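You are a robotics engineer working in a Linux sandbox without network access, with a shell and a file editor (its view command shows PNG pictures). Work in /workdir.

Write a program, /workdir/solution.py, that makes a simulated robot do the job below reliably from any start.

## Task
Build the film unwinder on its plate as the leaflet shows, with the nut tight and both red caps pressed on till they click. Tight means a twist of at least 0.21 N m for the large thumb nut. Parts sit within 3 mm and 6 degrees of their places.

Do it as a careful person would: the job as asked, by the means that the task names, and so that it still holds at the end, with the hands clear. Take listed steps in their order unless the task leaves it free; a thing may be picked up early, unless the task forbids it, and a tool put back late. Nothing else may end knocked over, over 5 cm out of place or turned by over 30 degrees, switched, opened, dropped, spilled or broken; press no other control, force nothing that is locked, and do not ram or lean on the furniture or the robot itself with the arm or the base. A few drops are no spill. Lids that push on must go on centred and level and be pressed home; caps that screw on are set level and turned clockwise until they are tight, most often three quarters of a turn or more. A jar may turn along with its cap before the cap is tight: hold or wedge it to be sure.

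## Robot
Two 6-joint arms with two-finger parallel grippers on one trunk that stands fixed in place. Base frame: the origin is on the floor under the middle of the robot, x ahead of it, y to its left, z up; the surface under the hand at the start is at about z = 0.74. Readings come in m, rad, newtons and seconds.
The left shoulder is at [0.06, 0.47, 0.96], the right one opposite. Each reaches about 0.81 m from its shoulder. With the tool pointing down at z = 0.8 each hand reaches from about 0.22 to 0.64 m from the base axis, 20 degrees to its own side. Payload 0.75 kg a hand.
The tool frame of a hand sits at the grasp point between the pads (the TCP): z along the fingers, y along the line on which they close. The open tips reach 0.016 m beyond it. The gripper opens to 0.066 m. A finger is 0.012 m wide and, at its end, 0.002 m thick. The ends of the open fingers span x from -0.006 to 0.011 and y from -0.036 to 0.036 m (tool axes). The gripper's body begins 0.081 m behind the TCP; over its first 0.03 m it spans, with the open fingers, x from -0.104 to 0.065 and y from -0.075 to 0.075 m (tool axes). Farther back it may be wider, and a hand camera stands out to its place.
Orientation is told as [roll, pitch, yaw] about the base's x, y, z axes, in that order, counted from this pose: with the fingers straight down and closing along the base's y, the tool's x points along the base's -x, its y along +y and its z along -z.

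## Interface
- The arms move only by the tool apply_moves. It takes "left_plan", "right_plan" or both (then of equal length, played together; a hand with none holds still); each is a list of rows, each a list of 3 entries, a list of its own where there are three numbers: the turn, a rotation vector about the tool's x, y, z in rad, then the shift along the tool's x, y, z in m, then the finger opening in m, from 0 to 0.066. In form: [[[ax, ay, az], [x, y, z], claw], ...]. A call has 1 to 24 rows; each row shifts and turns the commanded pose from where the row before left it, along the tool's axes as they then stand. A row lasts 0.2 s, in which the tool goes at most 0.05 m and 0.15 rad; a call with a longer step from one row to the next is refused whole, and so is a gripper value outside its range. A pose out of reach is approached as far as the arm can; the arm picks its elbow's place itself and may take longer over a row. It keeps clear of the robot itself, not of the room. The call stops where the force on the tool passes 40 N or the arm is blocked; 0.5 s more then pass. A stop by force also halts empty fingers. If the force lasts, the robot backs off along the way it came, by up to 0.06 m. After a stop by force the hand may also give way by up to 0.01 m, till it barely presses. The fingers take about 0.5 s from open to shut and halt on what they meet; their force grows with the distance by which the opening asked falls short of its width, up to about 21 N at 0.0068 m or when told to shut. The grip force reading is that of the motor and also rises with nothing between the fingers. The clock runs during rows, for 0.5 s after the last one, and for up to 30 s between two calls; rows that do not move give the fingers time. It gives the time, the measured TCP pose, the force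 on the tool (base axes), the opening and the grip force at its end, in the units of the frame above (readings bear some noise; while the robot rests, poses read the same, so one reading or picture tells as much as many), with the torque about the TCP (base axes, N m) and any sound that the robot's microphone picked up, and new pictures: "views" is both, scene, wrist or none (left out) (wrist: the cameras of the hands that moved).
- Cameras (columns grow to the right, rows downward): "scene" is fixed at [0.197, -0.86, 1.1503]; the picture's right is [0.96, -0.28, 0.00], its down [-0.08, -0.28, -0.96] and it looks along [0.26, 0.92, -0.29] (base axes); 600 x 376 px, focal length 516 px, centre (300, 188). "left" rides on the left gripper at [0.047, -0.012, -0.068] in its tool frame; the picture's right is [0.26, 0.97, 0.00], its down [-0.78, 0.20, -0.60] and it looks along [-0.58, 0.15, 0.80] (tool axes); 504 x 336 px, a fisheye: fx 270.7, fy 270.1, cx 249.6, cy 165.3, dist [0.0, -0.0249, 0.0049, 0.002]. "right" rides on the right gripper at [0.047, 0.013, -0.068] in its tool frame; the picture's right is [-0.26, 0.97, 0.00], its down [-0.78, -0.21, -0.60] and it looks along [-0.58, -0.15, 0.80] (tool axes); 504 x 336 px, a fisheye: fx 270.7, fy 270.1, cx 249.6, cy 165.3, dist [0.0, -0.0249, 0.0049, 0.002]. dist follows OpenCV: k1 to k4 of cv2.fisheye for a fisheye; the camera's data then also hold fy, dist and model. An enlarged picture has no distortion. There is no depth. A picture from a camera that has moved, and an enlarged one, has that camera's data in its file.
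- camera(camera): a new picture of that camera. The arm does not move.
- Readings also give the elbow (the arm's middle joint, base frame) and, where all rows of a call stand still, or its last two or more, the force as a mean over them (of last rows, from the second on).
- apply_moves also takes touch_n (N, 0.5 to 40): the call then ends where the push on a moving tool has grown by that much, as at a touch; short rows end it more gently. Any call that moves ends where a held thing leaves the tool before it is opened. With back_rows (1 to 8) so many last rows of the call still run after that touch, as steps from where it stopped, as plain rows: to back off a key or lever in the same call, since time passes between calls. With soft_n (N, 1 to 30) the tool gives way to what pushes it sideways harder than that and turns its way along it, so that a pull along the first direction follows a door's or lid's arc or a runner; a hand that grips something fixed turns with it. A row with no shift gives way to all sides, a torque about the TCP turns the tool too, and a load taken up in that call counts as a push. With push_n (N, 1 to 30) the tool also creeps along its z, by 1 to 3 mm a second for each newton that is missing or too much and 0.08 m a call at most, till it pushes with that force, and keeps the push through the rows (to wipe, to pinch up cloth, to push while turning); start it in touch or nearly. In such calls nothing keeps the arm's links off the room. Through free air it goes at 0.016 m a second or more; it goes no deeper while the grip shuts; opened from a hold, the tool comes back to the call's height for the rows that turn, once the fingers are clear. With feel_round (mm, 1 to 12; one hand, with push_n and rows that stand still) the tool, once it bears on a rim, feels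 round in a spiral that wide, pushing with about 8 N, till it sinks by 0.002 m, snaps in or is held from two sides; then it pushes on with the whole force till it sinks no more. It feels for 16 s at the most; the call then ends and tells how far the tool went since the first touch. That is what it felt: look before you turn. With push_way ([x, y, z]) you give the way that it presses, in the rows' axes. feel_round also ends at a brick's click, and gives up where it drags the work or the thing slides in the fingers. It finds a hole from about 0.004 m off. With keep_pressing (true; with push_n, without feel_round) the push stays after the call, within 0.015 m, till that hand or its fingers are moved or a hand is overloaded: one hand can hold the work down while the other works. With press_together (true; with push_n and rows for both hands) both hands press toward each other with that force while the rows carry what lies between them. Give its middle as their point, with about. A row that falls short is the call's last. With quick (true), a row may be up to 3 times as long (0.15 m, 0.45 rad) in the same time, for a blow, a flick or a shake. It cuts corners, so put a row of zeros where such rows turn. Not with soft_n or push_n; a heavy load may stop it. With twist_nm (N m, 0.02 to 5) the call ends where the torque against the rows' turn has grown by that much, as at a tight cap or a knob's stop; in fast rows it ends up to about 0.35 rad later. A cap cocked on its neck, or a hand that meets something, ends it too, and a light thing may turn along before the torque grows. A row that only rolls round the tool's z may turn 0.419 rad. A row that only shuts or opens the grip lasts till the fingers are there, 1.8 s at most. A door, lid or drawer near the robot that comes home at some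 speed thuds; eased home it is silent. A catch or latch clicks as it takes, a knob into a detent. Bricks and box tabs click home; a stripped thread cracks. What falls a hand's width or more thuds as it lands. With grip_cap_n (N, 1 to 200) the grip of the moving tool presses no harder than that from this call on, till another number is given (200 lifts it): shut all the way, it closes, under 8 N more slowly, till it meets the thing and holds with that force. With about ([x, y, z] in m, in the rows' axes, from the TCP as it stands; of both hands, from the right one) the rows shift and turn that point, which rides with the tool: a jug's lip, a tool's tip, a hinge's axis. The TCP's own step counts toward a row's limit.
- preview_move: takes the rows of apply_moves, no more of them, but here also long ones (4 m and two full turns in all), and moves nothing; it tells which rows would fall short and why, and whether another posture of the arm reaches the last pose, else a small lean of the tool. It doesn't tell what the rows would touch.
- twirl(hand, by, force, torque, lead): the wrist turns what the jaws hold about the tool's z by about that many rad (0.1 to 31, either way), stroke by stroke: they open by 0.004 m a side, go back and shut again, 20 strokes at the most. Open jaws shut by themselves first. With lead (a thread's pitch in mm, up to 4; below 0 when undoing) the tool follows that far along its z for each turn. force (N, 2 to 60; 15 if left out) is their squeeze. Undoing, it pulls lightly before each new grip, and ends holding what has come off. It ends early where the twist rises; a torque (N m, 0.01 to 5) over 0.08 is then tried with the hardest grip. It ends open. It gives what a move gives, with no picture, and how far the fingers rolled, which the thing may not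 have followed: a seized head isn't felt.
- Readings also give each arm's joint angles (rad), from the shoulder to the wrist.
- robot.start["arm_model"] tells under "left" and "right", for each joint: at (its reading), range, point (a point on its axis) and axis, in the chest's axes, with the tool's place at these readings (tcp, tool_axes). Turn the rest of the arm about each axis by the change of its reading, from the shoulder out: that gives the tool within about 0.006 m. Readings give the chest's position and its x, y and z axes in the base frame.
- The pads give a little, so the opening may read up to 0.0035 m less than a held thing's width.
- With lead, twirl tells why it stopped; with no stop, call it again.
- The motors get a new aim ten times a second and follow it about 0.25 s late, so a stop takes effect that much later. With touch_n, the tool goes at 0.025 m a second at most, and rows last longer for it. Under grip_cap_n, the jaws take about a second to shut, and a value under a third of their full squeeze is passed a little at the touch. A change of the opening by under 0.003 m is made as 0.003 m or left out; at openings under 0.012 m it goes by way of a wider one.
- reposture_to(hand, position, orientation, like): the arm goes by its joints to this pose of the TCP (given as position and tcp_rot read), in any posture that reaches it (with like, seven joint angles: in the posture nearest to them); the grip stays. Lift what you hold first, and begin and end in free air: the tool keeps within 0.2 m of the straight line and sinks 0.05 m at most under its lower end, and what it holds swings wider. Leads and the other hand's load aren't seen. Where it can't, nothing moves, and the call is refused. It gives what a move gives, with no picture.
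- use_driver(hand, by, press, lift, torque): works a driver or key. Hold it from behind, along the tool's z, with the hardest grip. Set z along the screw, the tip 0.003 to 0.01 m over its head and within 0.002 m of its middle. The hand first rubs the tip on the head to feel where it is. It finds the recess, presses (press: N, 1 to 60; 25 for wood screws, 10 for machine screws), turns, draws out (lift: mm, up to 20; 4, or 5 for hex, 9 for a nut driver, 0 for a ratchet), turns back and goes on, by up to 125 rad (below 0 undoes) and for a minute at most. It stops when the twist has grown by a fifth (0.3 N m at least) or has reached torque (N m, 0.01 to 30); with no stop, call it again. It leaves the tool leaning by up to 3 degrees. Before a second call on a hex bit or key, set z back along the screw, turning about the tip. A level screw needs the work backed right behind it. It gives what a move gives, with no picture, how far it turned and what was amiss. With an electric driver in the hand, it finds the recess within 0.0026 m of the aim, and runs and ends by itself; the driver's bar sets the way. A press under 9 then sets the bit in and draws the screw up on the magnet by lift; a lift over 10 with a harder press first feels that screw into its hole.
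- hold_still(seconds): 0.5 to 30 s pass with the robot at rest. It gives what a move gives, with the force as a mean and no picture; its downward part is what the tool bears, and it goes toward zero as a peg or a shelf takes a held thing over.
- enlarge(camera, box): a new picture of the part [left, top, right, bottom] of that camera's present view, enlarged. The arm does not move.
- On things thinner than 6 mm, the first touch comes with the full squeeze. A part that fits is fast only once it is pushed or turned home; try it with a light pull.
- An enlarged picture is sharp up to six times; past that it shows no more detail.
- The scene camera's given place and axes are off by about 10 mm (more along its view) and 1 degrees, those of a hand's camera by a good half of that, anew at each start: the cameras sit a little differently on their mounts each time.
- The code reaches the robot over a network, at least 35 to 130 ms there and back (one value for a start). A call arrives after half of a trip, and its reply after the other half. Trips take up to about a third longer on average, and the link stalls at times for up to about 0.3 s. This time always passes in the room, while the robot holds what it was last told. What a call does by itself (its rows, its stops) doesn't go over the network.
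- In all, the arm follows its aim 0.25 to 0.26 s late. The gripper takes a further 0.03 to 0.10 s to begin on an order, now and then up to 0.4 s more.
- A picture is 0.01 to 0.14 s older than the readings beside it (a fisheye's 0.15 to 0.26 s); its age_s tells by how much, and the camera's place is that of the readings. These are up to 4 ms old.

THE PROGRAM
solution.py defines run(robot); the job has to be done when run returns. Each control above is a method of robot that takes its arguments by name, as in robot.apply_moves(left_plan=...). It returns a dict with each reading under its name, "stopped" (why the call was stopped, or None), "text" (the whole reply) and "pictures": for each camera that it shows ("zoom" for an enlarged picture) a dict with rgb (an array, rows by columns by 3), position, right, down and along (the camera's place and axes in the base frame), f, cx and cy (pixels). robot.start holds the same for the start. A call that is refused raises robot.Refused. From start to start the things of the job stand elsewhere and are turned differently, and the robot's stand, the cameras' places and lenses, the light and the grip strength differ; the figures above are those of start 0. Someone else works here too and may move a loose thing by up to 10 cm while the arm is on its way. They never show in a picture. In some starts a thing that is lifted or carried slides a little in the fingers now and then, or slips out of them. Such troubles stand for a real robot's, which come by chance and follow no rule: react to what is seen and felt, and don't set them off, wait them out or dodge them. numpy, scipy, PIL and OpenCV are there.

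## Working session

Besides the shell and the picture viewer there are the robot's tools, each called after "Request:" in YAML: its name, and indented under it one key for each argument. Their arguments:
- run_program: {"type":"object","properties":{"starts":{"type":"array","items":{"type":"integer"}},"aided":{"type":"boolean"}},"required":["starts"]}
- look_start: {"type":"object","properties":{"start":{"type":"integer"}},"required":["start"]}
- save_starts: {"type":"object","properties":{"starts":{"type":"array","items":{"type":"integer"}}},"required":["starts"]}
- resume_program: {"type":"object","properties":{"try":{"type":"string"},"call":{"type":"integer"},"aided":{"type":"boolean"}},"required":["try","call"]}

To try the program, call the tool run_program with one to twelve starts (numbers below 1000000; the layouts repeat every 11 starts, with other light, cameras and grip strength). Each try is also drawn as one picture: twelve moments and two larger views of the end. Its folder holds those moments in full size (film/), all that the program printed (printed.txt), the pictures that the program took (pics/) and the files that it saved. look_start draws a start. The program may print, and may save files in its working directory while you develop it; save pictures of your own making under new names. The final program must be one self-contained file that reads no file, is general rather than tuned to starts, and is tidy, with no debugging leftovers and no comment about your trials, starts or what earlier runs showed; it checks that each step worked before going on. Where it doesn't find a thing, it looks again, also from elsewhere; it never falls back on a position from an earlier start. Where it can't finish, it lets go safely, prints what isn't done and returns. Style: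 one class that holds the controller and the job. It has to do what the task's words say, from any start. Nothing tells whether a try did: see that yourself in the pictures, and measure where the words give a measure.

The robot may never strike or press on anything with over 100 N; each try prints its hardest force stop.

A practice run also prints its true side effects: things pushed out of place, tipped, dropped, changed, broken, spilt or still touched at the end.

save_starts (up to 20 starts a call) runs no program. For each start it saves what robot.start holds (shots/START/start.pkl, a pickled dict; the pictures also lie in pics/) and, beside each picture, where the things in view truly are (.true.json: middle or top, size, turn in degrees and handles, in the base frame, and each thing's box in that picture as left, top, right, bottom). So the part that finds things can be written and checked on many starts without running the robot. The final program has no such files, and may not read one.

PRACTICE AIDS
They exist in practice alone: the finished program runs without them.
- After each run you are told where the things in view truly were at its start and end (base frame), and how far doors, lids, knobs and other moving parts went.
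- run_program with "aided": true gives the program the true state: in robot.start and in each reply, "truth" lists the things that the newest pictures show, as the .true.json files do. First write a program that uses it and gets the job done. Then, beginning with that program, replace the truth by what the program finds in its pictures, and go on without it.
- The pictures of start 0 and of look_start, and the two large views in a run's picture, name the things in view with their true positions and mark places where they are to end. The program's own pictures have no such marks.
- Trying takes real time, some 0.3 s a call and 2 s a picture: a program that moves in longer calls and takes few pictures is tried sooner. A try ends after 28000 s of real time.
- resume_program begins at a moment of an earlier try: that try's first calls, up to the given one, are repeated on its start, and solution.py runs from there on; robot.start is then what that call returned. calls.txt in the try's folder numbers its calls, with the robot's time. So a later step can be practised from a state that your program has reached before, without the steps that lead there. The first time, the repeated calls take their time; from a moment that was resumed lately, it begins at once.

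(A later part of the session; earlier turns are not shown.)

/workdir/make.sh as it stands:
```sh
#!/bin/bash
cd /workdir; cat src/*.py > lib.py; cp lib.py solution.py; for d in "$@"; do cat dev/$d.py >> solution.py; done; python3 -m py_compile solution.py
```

Request:
run_program:
  starts: [84001,84002,84003,84004,84005,84006,84007,84008,84009,84010,84011,84012]

```text
start 84001: the program ran to its end; ended at 781 s after 691 calls; force stops 0; side effects: none; picture: runs/042_start84001/film.png
truly, at the start (base frame, m): brake washer middle [0.537, 0.033, 0.744], turned -77.0 degrees; roll hub middle [0.281, -0.255, 0.756], turned 80.0 degrees; guard film roll middle [0.323, 0.079, 0.755], turned -94.0 degrees; clamp disc middle [0.278, -0.118, 0.747], turned -156.0 degrees; black guide roller middle [0.321, -0.008, 0.762], turned 78.0 degrees; white guide roller middle [0.484, -0.299, 0.762], turned 29.0 degrees; large thumb nut middle [0.583, -0.062, 0.747], turned -56.0 degrees; red end cap middle [0.394, -0.083, 0.747], turned 139.0 degrees; red end cap middle [0.409, -0.268, 0.747], turned -51.0 degrees; yellow lead middle [0.326, 0.179, 0.743]; yellow plug middle [0.451, 0.157, 0.746], turned 90.0 degrees; red tape gun middle [0.409, -0.421, 0.769], turned 10.0 degrees; blue lead middle [0.326, 0.267, 0.743]; yellow plug middle [0.451, 0.201, 0.746], turned 90.0 degrees; blue plug middle [0.451, 0.245, 0.746], turned 90.0 degrees; blue plug middle [0.451, 0.289, 0.746], turned 90.0 degrees
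truly, at the end (base frame, m): brake washer middle [0.48, -0.07, 0.752], turned -86.0 degrees; roll hub middle [0.479, -0.07, 0.772], turned -160.0 degrees; guard film roll middle [0.479, -0.071, 0.774], turned -117.0 degrees; clamp disc middle [0.479, -0.07, 0.796], turned 178.0 degrees; black guide roller middle [0.447, -0.167, 0.77], turned 52.0 degrees; white guide roller middle [0.513, -0.166, 0.77], turned 89.0 degrees; large thumb nut middle [0.48, -0.07, 0.81], turned -54.0 degrees; red end cap middle [0.447, -0.167, 0.801], turned 148.0 degrees; red end cap middle [0.513, -0.167, 0.801], turned -33.0 degrees; red lead middle [0.326, 0.355, 0.743]; blue lead middle [0.326, 0.267, 0.743]; red tape gun middle [0.409, -0.421, 0.769], turned 10.0 degrees; yellow lead middle [0.326, 0.179, 0.743]; white plug middle [0.451, 0.421, 0.746], turned 90.0 degrees; blue plug middle [0.451, 0.245, 0.746], turned 90.0 degrees; brown carton left bottom flap middle [0.28, -0.585, 0.748], turned to 0.0 degrees (shut 90.0, open 0.0)
truly, parts that move: brown carton left bottom flap turns from 90 (shut) to 0 (open) degrees: 0 at the start, 0 to 0 on the way, 0 at the end; brown carton left wall turns from 90 (shut) to 0 (open) degrees: 2 at the start, 2 to 2 on the way, 2 at the end; brown carton left top flap turns from 90 (shut) to 0 (open) degrees: 0 at the start, 0 to 0 on the way, 0 at the end
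Mishap: the roll hub is not where it was seen.
The film unwinder is built.

start 84002: the program ran to its end; ended at 744 s after 676 calls; force stops 0; side effects: none; picture: runs/042_start84002/film.png
truly, at the start (base frame, m): brake washer middle [0.445, -0.154, 0.744], turned -165.0 degrees; roll hub middle [0.335, -0.287, 0.756], turned 96.0 degrees; guard film roll middle [0.314, 0.02, 0.755], turned -119.0 degrees; clamp disc middle [0.333, -0.137, 0.747], turned 108.0 degrees; black guide roller middle [0.562, 0.002, 0.762], turned 99.0 degrees; white guide roller middle [0.442, -0.335, 0.762], turned 60.0 degrees; large thumb nut middle [0.649, -0.236, 0.747], turned 131.0 degrees; red end cap middle [0.434, -0.232, 0.747], turned -77.0 degrees; red end cap middle [0.62, -0.18, 0.747], turned 100.0 degrees; yellow lead middle [0.376, 0.129, 0.743]; blue lead middle [0.376, 0.217, 0.743]; yellow plug middle [0.501, 0.107, 0.746], turned 90.0 degrees; yellow plug middle [0.501, 0.151, 0.746], turned 90.0 degrees; blue plug middle [0.501, 0.195, 0.746], turned 90.0 degrees; red lead middle [0.376, 0.305, 0.743]; blue plug middle [0.501, 0.239, 0.746], turned 90.0 degrees
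truly, at the end (base frame, m): brake washer middle [0.53, -0.119, 0.752], turned -138.0 degrees; roll hub middle [0.53, -0.12, 0.772], turned 96.0 degrees; guard film roll middle [0.529, -0.12, 0.774], turned -161.0 degrees; clamp disc middle [0.53, -0.12, 0.796], turned 90.0 degrees; black guide roller middle [0.497, -0.217, 0.77], turned 22.0 degrees; white guide roller middle [0.563, -0.217, 0.77], turned 68.0 degrees; large thumb nut middle [0.53, -0.12, 0.81], turned 136.0 degrees; red end cap middle [0.563, -0.217, 0.801], turned -86.0 degrees; red end cap middle [0.497, -0.217, 0.801], turned 108.0 degrees; red lead middle [0.376, 0.305, 0.743]; blue lead middle [0.376, 0.217, 0.743]; red tape gun middle [0.459, -0.471, 0.769], turned 10.0 degrees; yellow lead middle [0.376, 0.129, 0.743]; blue plug middle [0.501, 0.239, 0.746], turned 90.0 degrees; blue plug middle [0.501, 0.195, 0.746], turned 90.0 degrees; brown carton left bottom flap middle [0.33, -0.635, 0.748], turned to 0.0 degrees (shut 90.0, open 0.0)
truly, parts that move: brown carton left bottom flap turns from 90 (shut) to 0 (open) degrees: 0 at the start, 0 to 0 on the way, 0 at the end; brown carton left wall turns from 90 (shut) to 0 (open) degrees: 2 at the start, 2 to 2 on the way, 2 at the end; brown carton left top flap turns from 90 (shut) to 0 (open) degrees: 0 at the start, 0 to 0 on the way, 0 at the end; brown carton front top flap turns from 90 (shut) to 0 (open) degrees: 0 at the start, 0 to 0 on the way, 0 at the end
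The film unwinder is built.

start 84003: the program ran to its end; ended at 850 s after 718 calls; force stops 0; side effects: none; picture: runs/042_start84003/film.png
truly, at the start (base frame, m): brake washer middle [0.555, 0.226, 0.744], turned 171.0 degrees; roll hub middle [0.322, -0.11, 0.756], turned 178.0 degrees; guard film roll middle [0.339, 0.222, 0.755], turned -103.0 degrees; clamp disc middle [0.365, 0.028, 0.747], turned -82.0 degrees; black guide roller middle [0.464, 0.167, 0.762], turned -61.0 degrees; white guide roller middle [0.563, -0.122, 0.762], turned 123.0 degrees; large thumb nut middle [0.624, 0.106, 0.747], turned -106.0 degrees; red end cap middle [0.404, -0.065, 0.747], turned -33.0 degrees; red end cap middle [0.479, -0.116, 0.747], turned -99.0 degrees; yellow lead middle [0.376, 0.329, 0.743]; yellow plug middle [0.501, 0.307, 0.746], turned 90.0 degrees; red tape gun middle [0.459, -0.271, 0.769], turned 10.0 degrees; blue lead middle [0.376, 0.417, 0.743]; yellow plug middle [0.501, 0.351, 0.746], turned 90.0 degrees; blue plug middle [0.501, 0.395, 0.746], turned 90.0 degrees; blue plug middle [0.501, 0.439, 0.746], turned 90.0 degrees
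truly, at the end (base frame, m): brake washer middle [0.53, 0.08, 0.752], turned 153.0 degrees; roll hub middle [0.53, 0.08, 0.772], turned -157.0 degrees; guard film roll middle [0.531, 0.08, 0.774], turned -56.0 degrees; clamp disc middle [0.53, 0.08, 0.796], turned -74.0 degrees; black guide roller middle [0.497, -0.016, 0.77], turned -128.0 degrees; white guide roller middle [0.563, -0.016, 0.77], turned 175.0 degrees; large thumb nut middle [0.53, 0.08, 0.81], turned -52.0 degrees; red end cap middle [0.563, -0.017, 0.801], turned 19.0 degrees; red end cap middle [0.497, -0.017, 0.801], turned -56.0 degrees; brown carton left bottom flap middle [0.33, -0.435, 0.748], turned to 0.0 degrees (shut 90.0, open 0.0); yellow lead middle [0.376, 0.329, 0.743]; brown carton front bottom flap middle [0.326, -0.465, 0.742], turned to 0.0 degrees (shut 90.0, open 0.0); blue lead middle [0.376, 0.417, 0.743]; brown carton left wall middle [0.405, -0.435, 0.748], turned to 2.0 degrees (shut 90.0, open 0.0); red lead middle [0.376, 0.505, 0.743]; red tape gun middle [0.459, -0.271, 0.769], turned 10.0 degrees
truly, parts that move: brown carton left bottom flap turns from 90 (shut) to 0 (open) degrees: 0 at the start, 0 to 0 on the way, 0 at the end; brown carton left wall turns from 90 (shut) to 0 (open) degrees: 2 at the start, 2 to 2 on the way, 2 at the end; brown carton front bottom flap turns from 90 (shut) to 0 (open) degrees: 0 at the start, 0 to 0 on the way, 0 at the end; brown carton left top flap turns from 90 (shut) to 0 (open) degrees: 0 at the start, 0 to 0 on the way, 0 at the end; brown carton back bottom flap turns from 90 (shut) to 0 (open) degrees: 0 at the start, 0 to 0 on the way, 0 at the end
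The film unwinder is built.

start 84004: the program ran to its end; ended at 809 s after 725 calls; force stops 0; side effects: none; picture: runs/042_start84004/film.png
truly, at the start (base frame, m): brake washer middle [0.44, -0.259, 0.744], turned -57.0 degrees; roll hub middle [0.333, -0.249, 0.756], turned 10.0 degrees; guard film roll middle [0.315, 0.035, 0.755], turned -89.0 degrees; clamp disc middle [0.279, -0.119, 0.747], turned -4.0 degrees; black guide roller middle [0.578, -0.254, 0.762], turned -31.0 degrees; white guide roller middle [0.52, 0.03, 0.762], turned -19.0 degrees; large thumb nut middle [0.614, -0.179, 0.747], turned 96.0 degrees; red end cap middle [0.603, 0.061, 0.747], turned -168.0 degrees; red end cap middle [0.597, -0.089, 0.747], turned 30.0 degrees; red tape gun middle [0.409, -0.421, 0.769], turned 10.0 degrees; yellow lead middle [0.326, 0.179, 0.743]; yellow plug middle [0.451, 0.157, 0.746], turned 90.0 degrees; yellow plug middle [0.451, 0.201, 0.746], turned 90.0 degrees; blue plug middle [0.451, 0.245, 0.746], turned 90.0 degrees; blue lead middle [0.326, 0.267, 0.743]; blue plug middle [0.451, 0.289, 0.746], turned 90.0 degrees
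truly, at the end (base frame, m): brake washer middle [0.48, -0.07, 0.752], turned -40.0 degrees; roll hub middle [0.48, -0.07, 0.772], turned 27.0 degrees; guard film roll middle [0.479, -0.069, 0.774], turned -98.0 degrees; clamp disc middle [0.48, -0.07, 0.796], turned -29.0 degrees; black guide roller middle [0.447, -0.167, 0.77], turned -22.0 degrees; white guide roller middle [0.514, -0.167, 0.77], turned -79.0 degrees; large thumb nut middle [0.48, -0.07, 0.81], turned 104.0 degrees; red end cap middle [0.513, -0.167, 0.801], turned 55.0 degrees; red end cap middle [0.447, -0.167, 0.801], turned 76.0 degrees; red lead middle [0.326, 0.355, 0.743]; blue lead middle [0.326, 0.267, 0.743]; red tape gun middle [0.409, -0.421, 0.769], turned 10.0 degrees; yellow lead middle [0.326, 0.179, 0.743]; red plug middle [0.451, 0.333, 0.746], turned 90.0 degrees; red plug middle [0.451, 0.377, 0.746], turned 90.0 degrees; blue plug middle [0.451, 0.289, 0.746], turned 90.0 degrees
truly, parts that move: brown carton left wall turns from 90 (shut) to 0 (open) degrees: 2 at the start, 2 to 2 on the way, 2 at the end; brown carton left bottom flap turns from 90 (shut) to 0 (open) degrees: 0 at the start, 0 to 0 on the way, 0 at the end; brown carton left top flap turns from 90 (shut) to 0 (open) degrees: 0 at the start, 0 to 0 on the way, 0 at the end; brown carton front bottom flap turns from 90 (shut) to 0 (open) degrees: 0 at the start, 0 to 0 on the way, 0 at the end
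The film unwinder is built.

start 84005: the program ran to its end; ended at 1188 s after 1039 calls; force stops 0; side effects: none; picture: runs/042_start84005/film.png
truly, at the start (base frame, m): brake washer middle [0.424, 0.032, 0.744], turned -34.0 degrees; roll hub middle [0.324, -0.214, 0.756], turned -90.0 degrees; guard film roll middle [0.327, 0.106, 0.755], turned -92.0 degrees; clamp disc middle [0.361, -0.072, 0.747], turned 7.0 degrees; black guide roller middle [0.486, 0.09, 0.762], turned 97.0 degrees; white guide roller middle [0.473, -0.221, 0.762], turned 107.0 degrees; large thumb nut middle [0.52, 0.16, 0.747], turned 76.0 degrees; red end cap middle [0.437, 0.128, 0.747], turned 168.0 degrees; red end cap middle [0.554, -0.215, 0.747], turned 167.0 degrees; yellow lead middle [0.376, 0.229, 0.743]; blue lead middle [0.376, 0.317, 0.743]; yellow plug middle [0.501, 0.207, 0.746], turned 90.0 degrees; yellow plug middle [0.501, 0.251, 0.746], turned 90.0 degrees; blue plug middle [0.501, 0.295, 0.746], turned 90.0 degrees; blue plug middle [0.501, 0.339, 0.746], turned 90.0 degrees; red lead middle [0.376, 0.405, 0.743]
truly, at the end (base frame, m): brake washer middle [0.53, -0.02, 0.752], turned 33.0 degrees; roll hub middle [0.529, -0.02, 0.772], turned -140.0 degrees; guard film roll middle [0.529, -0.02, 0.774], turned -111.0 degrees; clamp disc middle [0.53, -0.019, 0.796], turned -63.0 degrees; black guide roller middle [0.498, -0.117, 0.77], turned 16.0 degrees; white guide roller middle [0.563, -0.117, 0.77], turned 141.0 degrees; large thumb nut middle [0.53, -0.02, 0.81], turned -15.0 degrees; red end cap middle [0.563, -0.117, 0.801], turned -167.0 degrees; red end cap middle [0.497, -0.117, 0.801], turned 173.0 degrees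; blue lead middle [0.376, 0.317, 0.743]; red lead middle [0.376, 0.405, 0.743]; yellow lead middle [0.376, 0.229, 0.743]; red tape gun middle [0.459, -0.371, 0.769], turned 10.0 degrees; brown carton left bottom flap middle [0.33, -0.535, 0.748], turned to 0.0 degrees (shut 90.0, open 0.0); brown carton front bottom flap middle [0.326, -0.565, 0.742], turned to 0.0 degrees (shut 90.0, open 0.0); brown carton left wall middle [0.405, -0.535, 0.748], turned to 2.0 degrees (shut 90.0, open 0.0)
truly, parts that move: brown carton left bottom flap turns from 90 (shut) to 0 (open) degrees: 0 at the start, 0 to 0 on the way, 0 at the end; brown carton front bottom flap turns from 90 (shut) to 0 (open) degrees: 0 at the start, 0 to 0 on the way, 0 at the end; brown carton left wall turns from 90 (shut) to 0 (open) degrees: 2 at the start, 2 to 2 on the way, 2 at the end; brown carton left top flap turns from 90 (shut) to 0 (open) degrees: 0 at the start, 0 to 0 on the way, 0 at the end
Mishap: the brake washer does not go on.
Mishap: the right arm stopped: stopped in row 4 (right hand): the held thing left the tool; the commanded pose is now the measured one.
Mishap: the right arm stopped: stopped in row 4 (right hand): the held thing left the tool; the commanded pose is now the measured one.
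The film unwinder is built.

start 84006: the program ran to its end; ended at 757 s after 674 calls; force stops 0; side effects: none; picture: runs/042_start84006/film.png
truly, at the start (base frame, m): brake washer middle [0.648, -0.139, 0.744], turned 5.0 degrees; roll hub middle [0.372, -0.259, 0.756], turned -97.0 degrees; guard film roll middle [0.306, 0.059, 0.755], turned 111.0 degrees; clamp disc middle [0.41, -0.114, 0.747], turned -60.0 degrees; black guide roller middle [0.505, -0.245, 0.762], turned -79.0 degrees; white guide roller middle [0.272, -0.209, 0.762], turned -142.0 degrees; large thumb nut middle [0.469, 0.017, 0.747], turned -141.0 degrees; red end cap middle [0.421, 0.08, 0.747], turned 132.0 degrees; red end cap middle [0.319, -0.09, 0.747], turned -132.0 degrees; red tape gun middle [0.459, -0.421, 0.769], turned 10.0 degrees; yellow lead middle [0.376, 0.179, 0.743]; blue lead middle [0.376, 0.267, 0.743]; yellow plug middle [0.501, 0.157, 0.746], turned 90.0 degrees; yellow plug middle [0.501, 0.201, 0.746], turned 90.0 degrees; blue plug middle [0.501, 0.245, 0.746], turned 90.0 degrees
truly, at the end (base frame, m): roll hub middle [0.529, -0.07, 0.772], turned -13.0 degrees; guard film roll middle [0.529, -0.07, 0.774], turned 79.0 degrees; clamp disc middle [0.53, -0.07, 0.796], turned -61.0 degrees; black guide roller middle [0.496, -0.167, 0.77], turned -70.0 degrees; white guide roller middle [0.563, -0.167, 0.77], turned -159.0 degrees; large thumb nut middle [0.53, -0.07, 0.81], turned -139.0 degrees; red end cap middle [0.497, -0.167, 0.801], turned 63.0 degrees; red end cap middle [0.563, -0.167, 0.801], turned -154.0 degrees; red lead middle [0.376, 0.355, 0.743]; blue lead middle [0.376, 0.267, 0.743]; red tape gun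 middle [0.459, -0.421, 0.769], turned 10.0 degrees; yellow lead middle [0.376, 0.179, 0.743]; red plug middle [0.501, 0.333, 0.746], turned 90.0 degrees; brown carton left bottom flap middle [0.33, -0.585, 0.748], turned to 0.0 degrees (shut 90.0, open 0.0); blue plug middle [0.501, 0.289, 0.746], turned 90.0 degrees; blue plug middle [0.501, 0.245, 0.746], turned 90.0 degrees
truly, parts that move: brown carton left bottom flap turns from 90 (shut) to 0 (open) degrees: 0 at the start, 0 to 0 on the way, 0 at the end; brown carton left wall turns from 90 (shut) to 0 (open) degrees: 2 at the start, 2 to 2 on the way, 2 at the end; brown carton left top flap turns from 90 (shut) to 0 (open) degrees: 0 at the start, 0 to 0 on the way, 0 at the end
The film unwinder is built.

start 84007: the program ran to its end; ended at 800 s after 719 calls; force stops 0; side effects: none; picture: runs/042_start84007/film.png
truly, at the start (base frame, m): brake washer middle [0.625, -0.157, 0.744], turned 161.0 degrees; roll hub middle [0.28, -0.224, 0.756], turned -105.0 degrees; guard film roll middle [0.322, 0.089, 0.755], turned -88.0 degrees; clamp disc middle [0.248, -0.064, 0.747], turned -46.0 degrees; black guide roller middle [0.474, -0.236, 0.762], turned -136.0 degrees; white guide roller middle [0.625, -0.223, 0.762], turned -103.0 degrees; large thumb nut middle [0.367, -0.096, 0.747], turned 87.0 degrees; red end cap middle [0.524, -0.284, 0.747], turned -118.0 degrees; red end cap middle [0.606, -0.048, 0.747], turned -147.0 degrees; yellow lead middle [0.326, 0.179, 0.743]; yellow plug middle [0.451, 0.157, 0.746], turned 90.0 degrees; blue lead middle [0.326, 0.267, 0.743]; yellow plug middle [0.451, 0.201, 0.746], turned 90.0 degrees; blue plug middle [0.451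, 0.245, 0.746], turned 90.0 degrees; blue plug middle [0.451, 0.289, 0.746], turned 90.0 degrees; red lead middle [0.326, 0.355, 0.743]
truly, at the end (base frame, m): roll hub middle [0.48, -0.07, 0.772], turned -115.0 degrees; guard film roll middle [0.479, -0.069, 0.774], turned -116.0 degrees; clamp disc middle [0.481, -0.069, 0.796], turned -68.0 degrees; black guide roller middle [0.447, -0.167, 0.77], turned -127.0 degrees; white guide roller middle [0.514, -0.166, 0.77], turned -97.0 degrees; large thumb nut middle [0.48, -0.07, 0.81], turned 70.0 degrees; red end cap middle [0.447, -0.167, 0.801], turned -100.0 degrees; red end cap middle [0.513, -0.167, 0.801], turned -113.0 degrees; red lead middle [0.326, 0.355, 0.743]; blue lead middle [0.326, 0.267, 0.743]; red tape gun middle [0.409, -0.421, 0.769], turned 10.0 degrees; red plug middle [0.451, 0.333, 0.746], turned 90.0 degrees; red plug middle [0.451, 0.377, 0.746], turned 90.0 degrees; yellow lead middle [0.326, 0.179, 0.743]; white plug middle [0.451, 0.421, 0.746], turned 90.0 degrees; blue plug middle [0.451, 0.245, 0.746], turned 90.0 degrees
truly, parts that move: brown carton left bottom flap turns from 90 (shut) to 0 (open) degrees: 0 at the start, 0 to 0 on the way, 0 at the end; brown carton left wall turns from 90 (shut) to 0 (open) degrees: 2 at the start, 2 to 2 on the way, 2 at the end; brown carton left top flap turns from 90 (shut) to 0 (open) degrees: 0 at the start, 0 to 0 on the way, 0 at the end
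The film unwinder is built.

start 84008: the program ran to its end; ended at 860 s after 748 calls; force stops 0; side effects: none; picture: runs/042_start84008/film.png
truly, at the start (base frame, m): brake washer middle [0.605, 0.219, 0.744], turned 96.0 degrees; roll hub middle [0.314, -0.094, 0.756], turned -85.0 degrees; guard film roll middle [0.386, 0.209, 0.755], turned 17.0 degrees; clamp disc middle [0.326, 0.041, 0.747], turned 85.0 degrees; black guide roller middle [0.515, -0.081, 0.762], turned -125.0 degrees; white guide roller middle [0.587, -0.133, 0.762], turned 42.0 degrees; large thumb nut middle [0.412, 0.061, 0.747], turned -45.0 degrees; red end cap middle [0.63, 0.088, 0.747], turned -104.0 degrees; red end cap middle [0.442, -0.051, 0.747], turned -60.0 degrees; red tape gun middle [0.459, -0.271, 0.769], turned 10.0 degrees; yellow lead middle [0.376, 0.329, 0.743]; yellow plug middle [0.501, 0.307, 0.746], turned 90.0 degrees; blue lead middle [0.376, 0.417, 0.743]; yellow plug middle [0.501, 0.351, 0.746], turned 90.0 degrees; blue plug middle [0.501, 0.395, 0.746], turned 90.0 degrees; brown carton left bottom flap middle [0.33, -0.435, 0.748], turned to 0.0 degrees (shut 90.0, open 0.0)
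truly, at the end (base frame, m): brake washer middle [0.531, 0.08, 0.752], turned 35.0 degrees; roll hub middle [0.53, 0.081, 0.772], turned -59.0 degrees; guard film roll middle [0.531, 0.081, 0.774], turned -28.0 degrees; clamp disc middle [0.53, 0.08, 0.796], turned 101.0 degrees; black guide roller middle [0.497, -0.016, 0.77], turned -125.0 degrees; white guide roller middle [0.563, -0.016, 0.77], turned 102.0 degrees; large thumb nut middle [0.53, 0.08, 0.81], turned -47.0 degrees; red end cap middle [0.497, -0.017, 0.801], turned -39.0 degrees; red end cap middle [0.563, -0.017, 0.801], turned -8.0 degrees; brown carton left bottom flap middle [0.33, -0.435, 0.748], turned to 0.0 degrees (shut 90.0, open 0.0); yellow lead middle [0.376, 0.329, 0.743]; brown carton front bottom flap middle [0.326, -0.465, 0.742], turned to 0.0 degrees (shut 90.0, open 0.0); blue lead middle [0.376, 0.417, 0.743]; brown carton left wall middle [0.405, -0.435, 0.748], turned to 2.0 degrees (shut 90.0, open 0.0); brown carton middle [0.405, -0.465, 0.742], turned -90.0 degrees; red lead middle [0.376, 0.505, 0.743]
truly, parts that move: brown carton left bottom flap turns from 90 (shut) to 0 (open) degrees: 0 at the start, 0 to 0 on the way, 0 at the end; brown carton left wall turns from 90 (shut) to 0 (open) degrees: 2 at the start, 2 to 2 on the way, 2 at the end; brown carton left top flap turns from 90 (shut) to 0 (open) degrees: 0 at the start, 0 to 0 on the way, 0 at the end; brown carton front bottom flap turns from 90 (shut) to 0 (open) degrees: 0 at the start, 0 to 0 on the way, 0 at the end; brown carton back bottom flap turns from 90 (shut) to 0 (open) degrees: 0 at the start, 0 to 0 on the way, 0 at the end
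The film unwinder is built.

start 84009: the program ran to its end; ended at 784 s after 688 calls; force stops 0; side effects: none; picture: runs/042_start84009/film.png
truly, at the start (base frame, m): brake washer middle [0.302, -0.053, 0.744], turned 84.0 degrees; roll hub middle [0.318, -0.261, 0.756], turned -88.0 degrees; guard film roll middle [0.334, 0.071, 0.755], turned -61.0 degrees; clamp disc middle [0.507, 0.069, 0.747], turned -151.0 degrees; black guide roller middle [0.344, -0.154, 0.762], turned -97.0 degrees; white guide roller middle [0.369, -0.097, 0.762], turned -70.0 degrees; large thumb nut middle [0.514, -0.272, 0.747], turned 14.0 degrees; red end cap middle [0.616, -0.184, 0.747], turned 154.0 degrees; red end cap middle [0.587, -0.117, 0.747], turned 85.0 degrees; yellow lead middle [0.326, 0.179, 0.743]; yellow plug middle [0.451, 0.157, 0.746], turned 90.0 degrees; yellow plug middle [0.451, 0.201, 0.746], turned 90.0 degrees; red tape gun middle [0.409, -0.421, 0.769], turned 10.0 degrees; blue lead middle [0.326, 0.267, 0.743]; blue plug middle [0.451, 0.245, 0.746], turned 90.0 degrees; blue plug middle [0.451, 0.289, 0.746], turned 90.0 degrees
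truly, at the end (base frame, m): brake washer middle [0.48, -0.069, 0.752], turned 66.0 degrees; roll hub middle [0.48, -0.07, 0.772], turned -80.0 degrees; guard film roll middle [0.481, -0.07, 0.774], turned -86.0 degrees; clamp disc middle [0.48, -0.07, 0.796], turned 149.0 degrees; black guide roller middle [0.447, -0.167, 0.77], turned -105.0 degrees; white guide roller middle [0.514, -0.167, 0.77], turned -87.0 degrees; large thumb nut middle [0.48, -0.07, 0.81], turned 25.0 degrees; red end cap middle [0.447, -0.167, 0.801], turned -180.0 degrees; red end cap middle [0.513, -0.167, 0.801], turned 83.0 degrees; red lead middle [0.326, 0.355, 0.743]; blue lead middle [0.326, 0.267, 0.743]; red tape gun middle [0.409, -0.421, 0.769], turned 10.0 degrees; yellow lead middle [0.326, 0.179, 0.743]; red plug middle [0.451, 0.333, 0.746], turned 90.0 degrees; red plug middle [0.451, 0.377, 0.746], turned 90.0 degrees; blue plug middle [0.451, 0.289, 0.746], turned 90.0 degrees
truly, parts that move: brown carton left bottom flap turns from 90 (shut) to 0 (open) degrees: 0 at the start, 0 to 0 on the way, 0 at the end; brown carton left wall turns from 90 (shut) to 0 (open) degrees: 2 at the start, 2 to 2 on the way, 2 at the end
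The film unwinder is built.

start 84010: the program ran to its end; ended at 871 s after 749 calls; force stops 0; side effects: none; picture: runs/042_start84010/film.png
truly, at the start (base frame, m): brake washer middle [0.608, -0.057, 0.744], turned 115.0 degrees; roll hub middle [0.324, -0.199, 0.756], turned -88.0 degrees; guard film roll middle [0.321, 0.086, 0.755], turned -180.0 degrees; clamp disc middle [0.291, -0.048, 0.747], turned 150.0 degrees; black guide roller middle [0.466, -0.212, 0.762], turned -1.0 degrees; white guide roller middle [0.606, -0.289, 0.762], turned 0.0 degrees; large thumb nut middle [0.592, -0.167, 0.747], turned -163.0 degrees; red end cap middle [0.55, 0.15, 0.747], turned 108.0 degrees; red end cap middle [0.507, 0.143, 0.747], turned 77.0 degrees; red tape gun middle [0.409, -0.371, 0.769], turned 10.0 degrees; yellow lead middle [0.326, 0.229, 0.743]; yellow plug middle [0.451, 0.207, 0.746], turned 90.0 degrees; yellow plug middle [0.451, 0.251, 0.746], turned 90.0 degrees; blue lead middle [0.326, 0.317, 0.743]; blue plug middle [0.451, 0.295, 0.746], turned 90.0 degrees; unwinder leaflet middle [0.76, -0.117, 0.873], turned -92.0 degrees
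truly, at the end (base frame, m): brake washer middle [0.481, -0.019, 0.752], turned 85.0 degrees; roll hub middle [0.48, -0.019, 0.772], turned -157.0 degrees; guard film roll middle [0.481, -0.019, 0.774], turned 157.0 degrees; clamp disc middle [0.48, -0.019, 0.796], turned 132.0 degrees; black guide roller middle [0.447, -0.117, 0.77], turned 7.0 degrees; white guide roller middle [0.513, -0.116, 0.77], turned 25.0 degrees; large thumb nut middle [0.48, -0.02, 0.81], turned -154.0 degrees; red end cap middle [0.447, -0.117, 0.801], turned 21.0 degrees; red end cap middle [0.513, -0.117, 0.801], turned -8.0 degrees; blue lead middle [0.326, 0.317, 0.743]; red lead middle [0.326, 0.405, 0.743]; red tape gun middle [0.409, -0.371, 0.769], turned 10.0 degrees; yellow lead middle [0.326, 0.229, 0.743]; brown carton left bottom flap middle [0.28, -0.535, 0.748], turned to 0.0 degrees (shut 90.0, open 0.0); blue plug middle [0.451, 0.339, 0.746], turned 90.0 degrees; red plug middle [0.451, 0.383, 0.746], turned 90.0 degrees
truly, parts that move: brown carton left bottom flap turns from 90 (shut) to 0 (open) degrees: 0 at the start, 0 to 0 on the way, 0 at the end; brown carton left wall turns from 90 (shut) to 0 (open) degrees: 2 at the start, 2 to 2 on the way, 2 at the end; brown carton front bottom flap turns from 90 (shut) to 0 (open) degrees: 0 at the start, 0 to 0 on the way, 0 at the end; brown carton left top flap turns from 90 (shut) to 0 (open) degrees: 0 at the start, 0 to 0 on the way, 0 at the end
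The film unwinder is built.

start 84011: the program ran to its end; ended at 795 s after 693 calls; force stops 0; side effects: none; picture: runs/042_start84011/film.png
truly, at the start (base frame, m): brake washer middle [0.214, -0.134, 0.744], turned -169.0 degrees; roll hub middle [0.311, -0.288, 0.756], turned -145.0 degrees; guard film roll middle [0.315, 0.017, 0.755], turned -127.0 degrees; clamp disc middle [0.318, -0.136, 0.747], turned -34.0 degrees; black guide roller middle [0.594, -0.138, 0.762], turned 55.0 degrees; white guide roller middle [0.431, -0.008, 0.762], turned -2.0 degrees; large thumb nut middle [0.601, -0.224, 0.747], turned -117.0 degrees; red end cap middle [0.556, -0.323, 0.747], turned -91.0 degrees; red end cap middle [0.595, -0.346, 0.747], turned 45.0 degrees; yellow lead middle [0.326, 0.129, 0.743]; red tape gun middle [0.409, -0.471, 0.769], turned 10.0 degrees; yellow plug middle [0.451, 0.107, 0.746], turned 90.0 degrees; blue lead middle [0.326, 0.217, 0.743]; yellow plug middle [0.451, 0.151, 0.746], turned 90.0 degrees; blue plug middle [0.451, 0.195, 0.746], turned 90.0 degrees; blue plug middle [0.451, 0.239, 0.746], turned 90.0 degrees
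truly, at the end (base frame, m): brake washer middle [0.48, -0.12, 0.752], turned -75.0 degrees; roll hub middle [0.48, -0.12, 0.772], turned -136.0 degrees; guard film roll middle [0.481, -0.121, 0.774], turned -153.0 degrees; clamp disc middle [0.48, -0.121, 0.796], turned -42.0 degrees; black guide roller middle [0.446, -0.217, 0.77], turned 12.0 degrees; white guide roller middle [0.513, -0.217, 0.77], turned -27.0 degrees; large thumb nut middle [0.48, -0.12, 0.81], turned -103.0 degrees; red end cap middle [0.447, -0.217, 0.801], turned -23.0 degrees; red end cap middle [0.513, -0.217, 0.801], turned 88.0 degrees; red lead middle [0.326, 0.305, 0.743]; blue lead middle [0.326, 0.217, 0.743]; red tape gun middle [0.409, -0.471, 0.769], turned 10.0 degrees; white plug middle [0.451, 0.371, 0.746], turned 90.0 degrees; red plug middle [0.451, 0.327, 0.746], turned 90.0 degrees; red plug middle [0.451, 0.283, 0.746], turned 90.0 degrees; blue plug middle [0.451, 0.239, 0.746], turned 90.0 degrees
The film unwinder is built.

start 84012: the program ran to its end; ended at 813 s after 702 calls; force stops 0; side effects: none; picture: runs/042_start84012/film.png
truly, at the start (base frame, m): brake washer middle [0.537, 0.033, 0.744], turned -77.0 degrees; roll hub middle [0.281, -0.255, 0.756], turned 80.0 degrees; guard film roll middle [0.323, 0.079, 0.755], turned -94.0 degrees; clamp disc middle [0.278, -0.118, 0.747], turned -156.0 degrees; black guide roller middle [0.321, -0.008, 0.762], turned 78.0 degrees; white guide roller middle [0.484, -0.299, 0.762], turned 29.0 degrees; large thumb nut middle [0.583, -0.062, 0.747], turned -56.0 degrees; red end cap middle [0.394, -0.083, 0.747], turned 139.0 degrees; red end cap middle [0.409, -0.269, 0.747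], turned -51.0 degrees; yellow lead middle [0.326, 0.179, 0.743]; yellow plug middle [0.451, 0.157, 0.746], turned 90.0 degrees; yellow plug middle [0.451, 0.201, 0.746], turned 90.0 degrees; blue lead middle [0.326, 0.267, 0.743]; blue plug middle [0.451, 0.245, 0.746], turned 90.0 degrees; blue plug middle [0.451, 0.289, 0.746], turned 90.0 degrees; red lead middle [0.326, 0.355, 0.743]
truly, at the end (base frame, m): brake washer middle [0.48, -0.07, 0.752], turned -88.0 degrees; roll hub middle [0.479, -0.07, 0.772], turned 81.0 degrees; guard film roll middle [0.48, -0.069, 0.774], turned -102.0 degrees; clamp disc middle [0.48, -0.07, 0.796], turned -173.0 degrees; black guide roller middle [0.447, -0.167, 0.77], turned 52.0 degrees; white guide roller middle [0.513, -0.166, 0.77], turned 80.0 degrees; large thumb nut middle [0.48, -0.07, 0.81], turned -54.0 degrees; red end cap middle [0.513, -0.167, 0.801], turned 149.0 degrees; red end cap middle [0.447, -0.167, 0.801], turned -50.0 degrees; red lead middle [0.326, 0.355, 0.743]; blue lead middle [0.326, 0.267, 0.743]; red tape gun middle [0.409, -0.421, 0.769], turned 10.0 degrees; red plug middle [0.451, 0.333, 0.746], turned 90.0 degrees; red plug middle [0.451, 0.377, 0.746], turned 90.0 degrees; yellow lead middle [0.326, 0.179, 0.743]; blue plug middle [0.451, 0.289, 0.746], turned 90.0 degrees
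truly, parts that move: brown carton left bottom flap turns from 90 (shut) to 0 (open) degrees: 0 at the start, 0 to 0 on the way, 0 at the end; brown carton left wall turns from 90 (shut) to 0 (open) degrees: 2 at the start, 2 to 2 on the way, 2 at the end; brown carton left top flap turns from 90 (shut) to 0 (open) degrees: 0 at the start, 0 to 0 on the way, 0 at the end
The film unwinder is built.
```

View /workdir/runs/042_start84005/film.png

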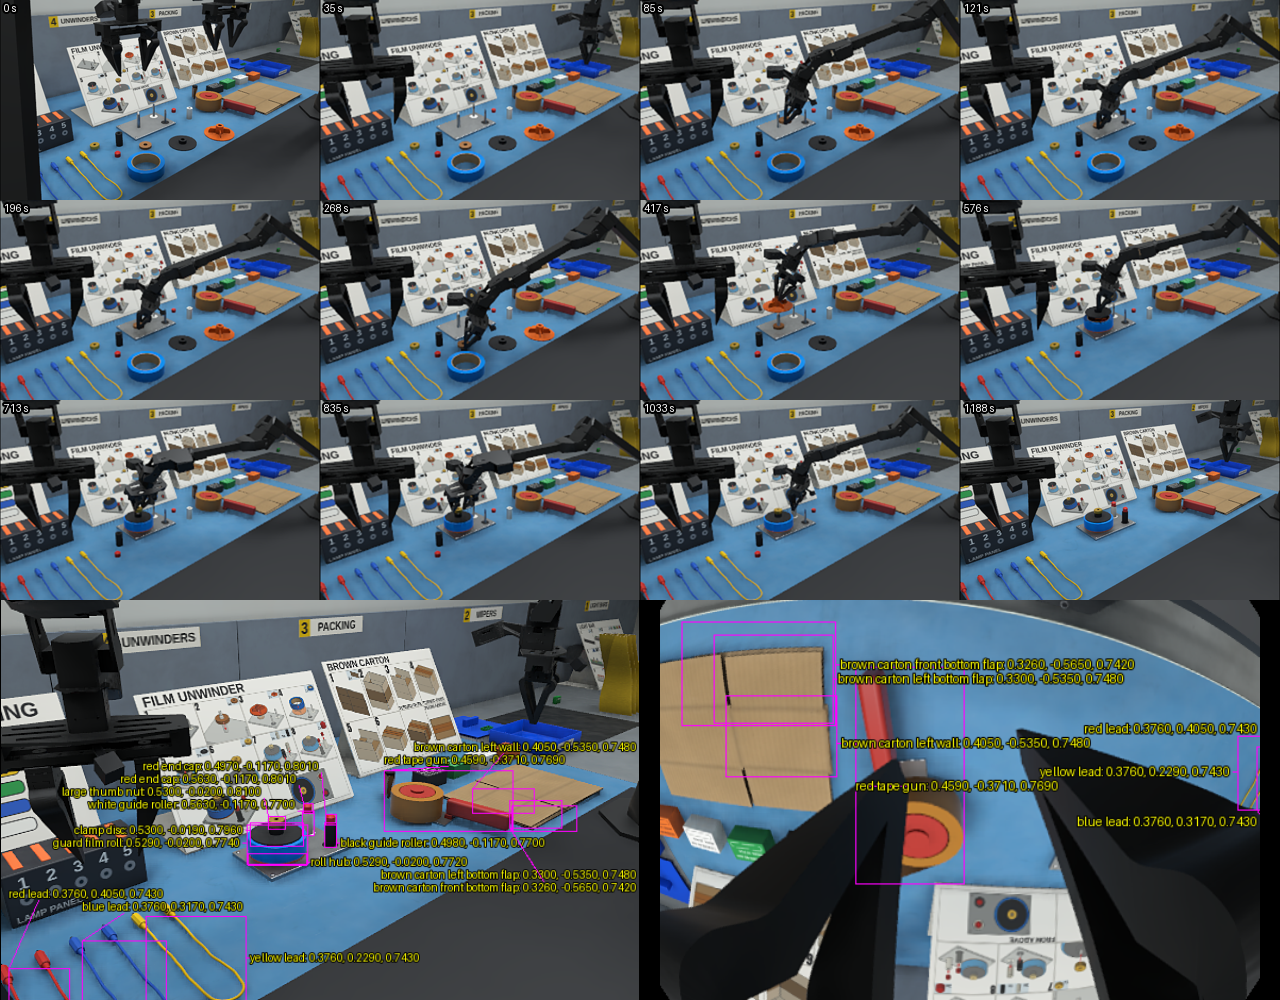

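```bash
cd /workdir; ls runs/042_start84005 | head; ls runs/042_start84005/pics | wc -l; head -5 runs/042_start84005/calls.txt | cut -c1-300; grep -n -i "left the tool\|thud\|stopped" runs/042_start84005/calls.txt | cut -c1-300 | head; ls runs/042_start84005/pics | head -80 | tr '\n' ' '
```

```text
calls.txt
film
film.png
pics
printed.txt
solution.py
246
1 1.0 s apply_moves
2 2.1 s hold_still
3 2.1 s enlarge
4 3.5 s apply_moves
5 4.6 s hold_still
000_left.json 000_left.png 000_right.json 000_right.png 000_scene.json 000_scene.png 003_zoom.json 003_zoom.png 006_zoom.json 006_zoom.png 010_zoom.json 010_zoom.png 013_zoom.json 013_zoom.png 018_zoom.json 018_zoom.png 022_zoom.json 022_zoom.png 025_zoom.json 025_zoom.png 029_zoom.json 029_zoom.png 032_zoom.json 032_zoom.png 036_zoom.json 036_zoom.png 043_zoom.json 043_zoom.png 046_zoom.json 046_zoom.png 050_zoom.json 050_zoom.png 053_zoom.json 053_zoom.png 057_zoom.json 057_zoom.png 064_zoom.json 064_zoom.png 070_zoom.json 070_zoom.png 087_zoom.json 087_zoom.png 089_zoom.json 089_zoom.png 1001_zoom.json 1001_zoom.png 1021_zoom.json 1021_zoom.png 1023_zoom.json 1023_zoom.png 1044_zoom.json 1044_zoom.png 1048_zoom.json 1048_zoom.png 1053_zoom.json 1053_zoom.png 1069_zoom.json 1069_zoom.png 1071_zoom.json 1071_zoom.png 1097_zoom.json 1097_zoom.png 148_zoom.json 148_zoom.png 150_zoom.json 150_zoom.png 201_zoom.json 201_zoom.png 203_zoom.json 203_zoom.png 258_zoom.json 258_zoom.png 274_zoom.json 274_zoom.png 279_zoom.json 279_zoom.png 295_zoom.json 295_zoom.png 297_zoom.json 297_zoom.png 
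```

```bash
cd /workdir; ./make.sh log; python3 - <<'E'
import cv2, numpy as np
ims=[cv2.resize(cv2.imread(f'runs/042_start84005/pics/{n}_zoom.png'),(400,400)) for n in ('064','070','087','089','148','150','201','203','258','274','279','297')]
cv2.imwrite('v/a.png', np.vstack([np.hstack(ims[i:i+4]) for i in (0,4,8)]))
E
```

```text
(no output)
```

Request:
run_program:
  starts: [84005]

```text
start 84005: the program ran to its end; ended at 1152 s after 1028 calls; force stops 0; side effects: none; picture: runs/043_start84005/film.png
truly, at the start (base frame, m): brake washer middle [0.424, 0.032, 0.744], turned -34.0 degrees; roll hub middle [0.324, -0.214, 0.756], turned -90.0 degrees; guard film roll middle [0.327, 0.106, 0.755], turned -92.0 degrees; clamp disc middle [0.361, -0.072, 0.747], turned 7.0 degrees; black guide roller middle [0.486, 0.09, 0.762], turned 97.0 degrees; white guide roller middle [0.473, -0.221, 0.762], turned 107.0 degrees; large thumb nut middle [0.52, 0.16, 0.747], turned 76.0 degrees; red end cap middle [0.437, 0.128, 0.747], turned 168.0 degrees; red end cap middle [0.554, -0.215, 0.747], turned 167.0 degrees; yellow lead middle [0.376, 0.229, 0.743]; blue lead middle [0.376, 0.317, 0.743]; yellow plug middle [0.501, 0.207, 0.746], turned 90.0 degrees; yellow plug middle [0.501, 0.251, 0.746], turned 90.0 degrees; blue plug middle [0.501, 0.295, 0.746], turned 90.0 degrees; blue plug middle [0.501, 0.339, 0.746], turned 90.0 degrees; red lead middle [0.376, 0.405, 0.743]
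truly, at the end (base frame, m): brake washer middle [0.53, -0.02, 0.752], turned 35.0 degrees; roll hub middle [0.53, -0.019, 0.772], turned -13.0 degrees; guard film roll middle [0.53, -0.018, 0.774], turned -107.0 degrees; clamp disc middle [0.529, -0.02, 0.796], turned -61.0 degrees; black guide roller middle [0.497, -0.116, 0.77], turned 26.0 degrees; white guide roller middle [0.563, -0.117, 0.77], turned 141.0 degrees; large thumb nut middle [0.53, -0.02, 0.81], turned 14.0 degrees; red end cap middle [0.497, -0.117, 0.801], turned -158.0 degrees; red end cap middle [0.563, -0.117, 0.801], turned 173.0 degrees; blue lead middle [0.376, 0.317, 0.743]; red lead middle [0.376, 0.405, 0.743]; yellow lead middle [0.376, 0.229, 0.743]; brown carton left bottom flap middle [0.33, -0.535, 0.748], turned to 0.0 degrees (shut 90.0, open 0.0); red tape gun middle [0.459, -0.371, 0.769], turned 10.0 degrees; brown carton front bottom flap middle [0.326, -0.565, 0.742], turned to 0.0 degrees (shut 90.0, open 0.0); brown carton left wall middle [0.405, -0.535, 0.748], turned to 2.0 degrees (shut 90.0, open 0.0)
truly, parts that move: brown carton left bottom flap turns from 90 (shut) to 0 (open) degrees: 0 at the start, 0 to 0 on the way, 0 at the end; brown carton front bottom flap turns from 90 (shut) to 0 (open) degrees: 0 at the start, 0 to 0 on the way, 0 at the end; brown carton left wall turns from 90 (shut) to 0 (open) degrees: 2 at the start, 2 to 2 on the way, 2 at the end; brown carton left top flap turns from 90 (shut) to 0 (open) degrees: 0 at the start, 0 to 0 on the way, 0 at the end
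219 Mishap: the brake washer does not go on.
363 Mishap: the right arm stopped: stopped in row 4 (right hand): the held thing left the tool; the commanded pose is now the measured one.
1025 The film unwinder is built.
```

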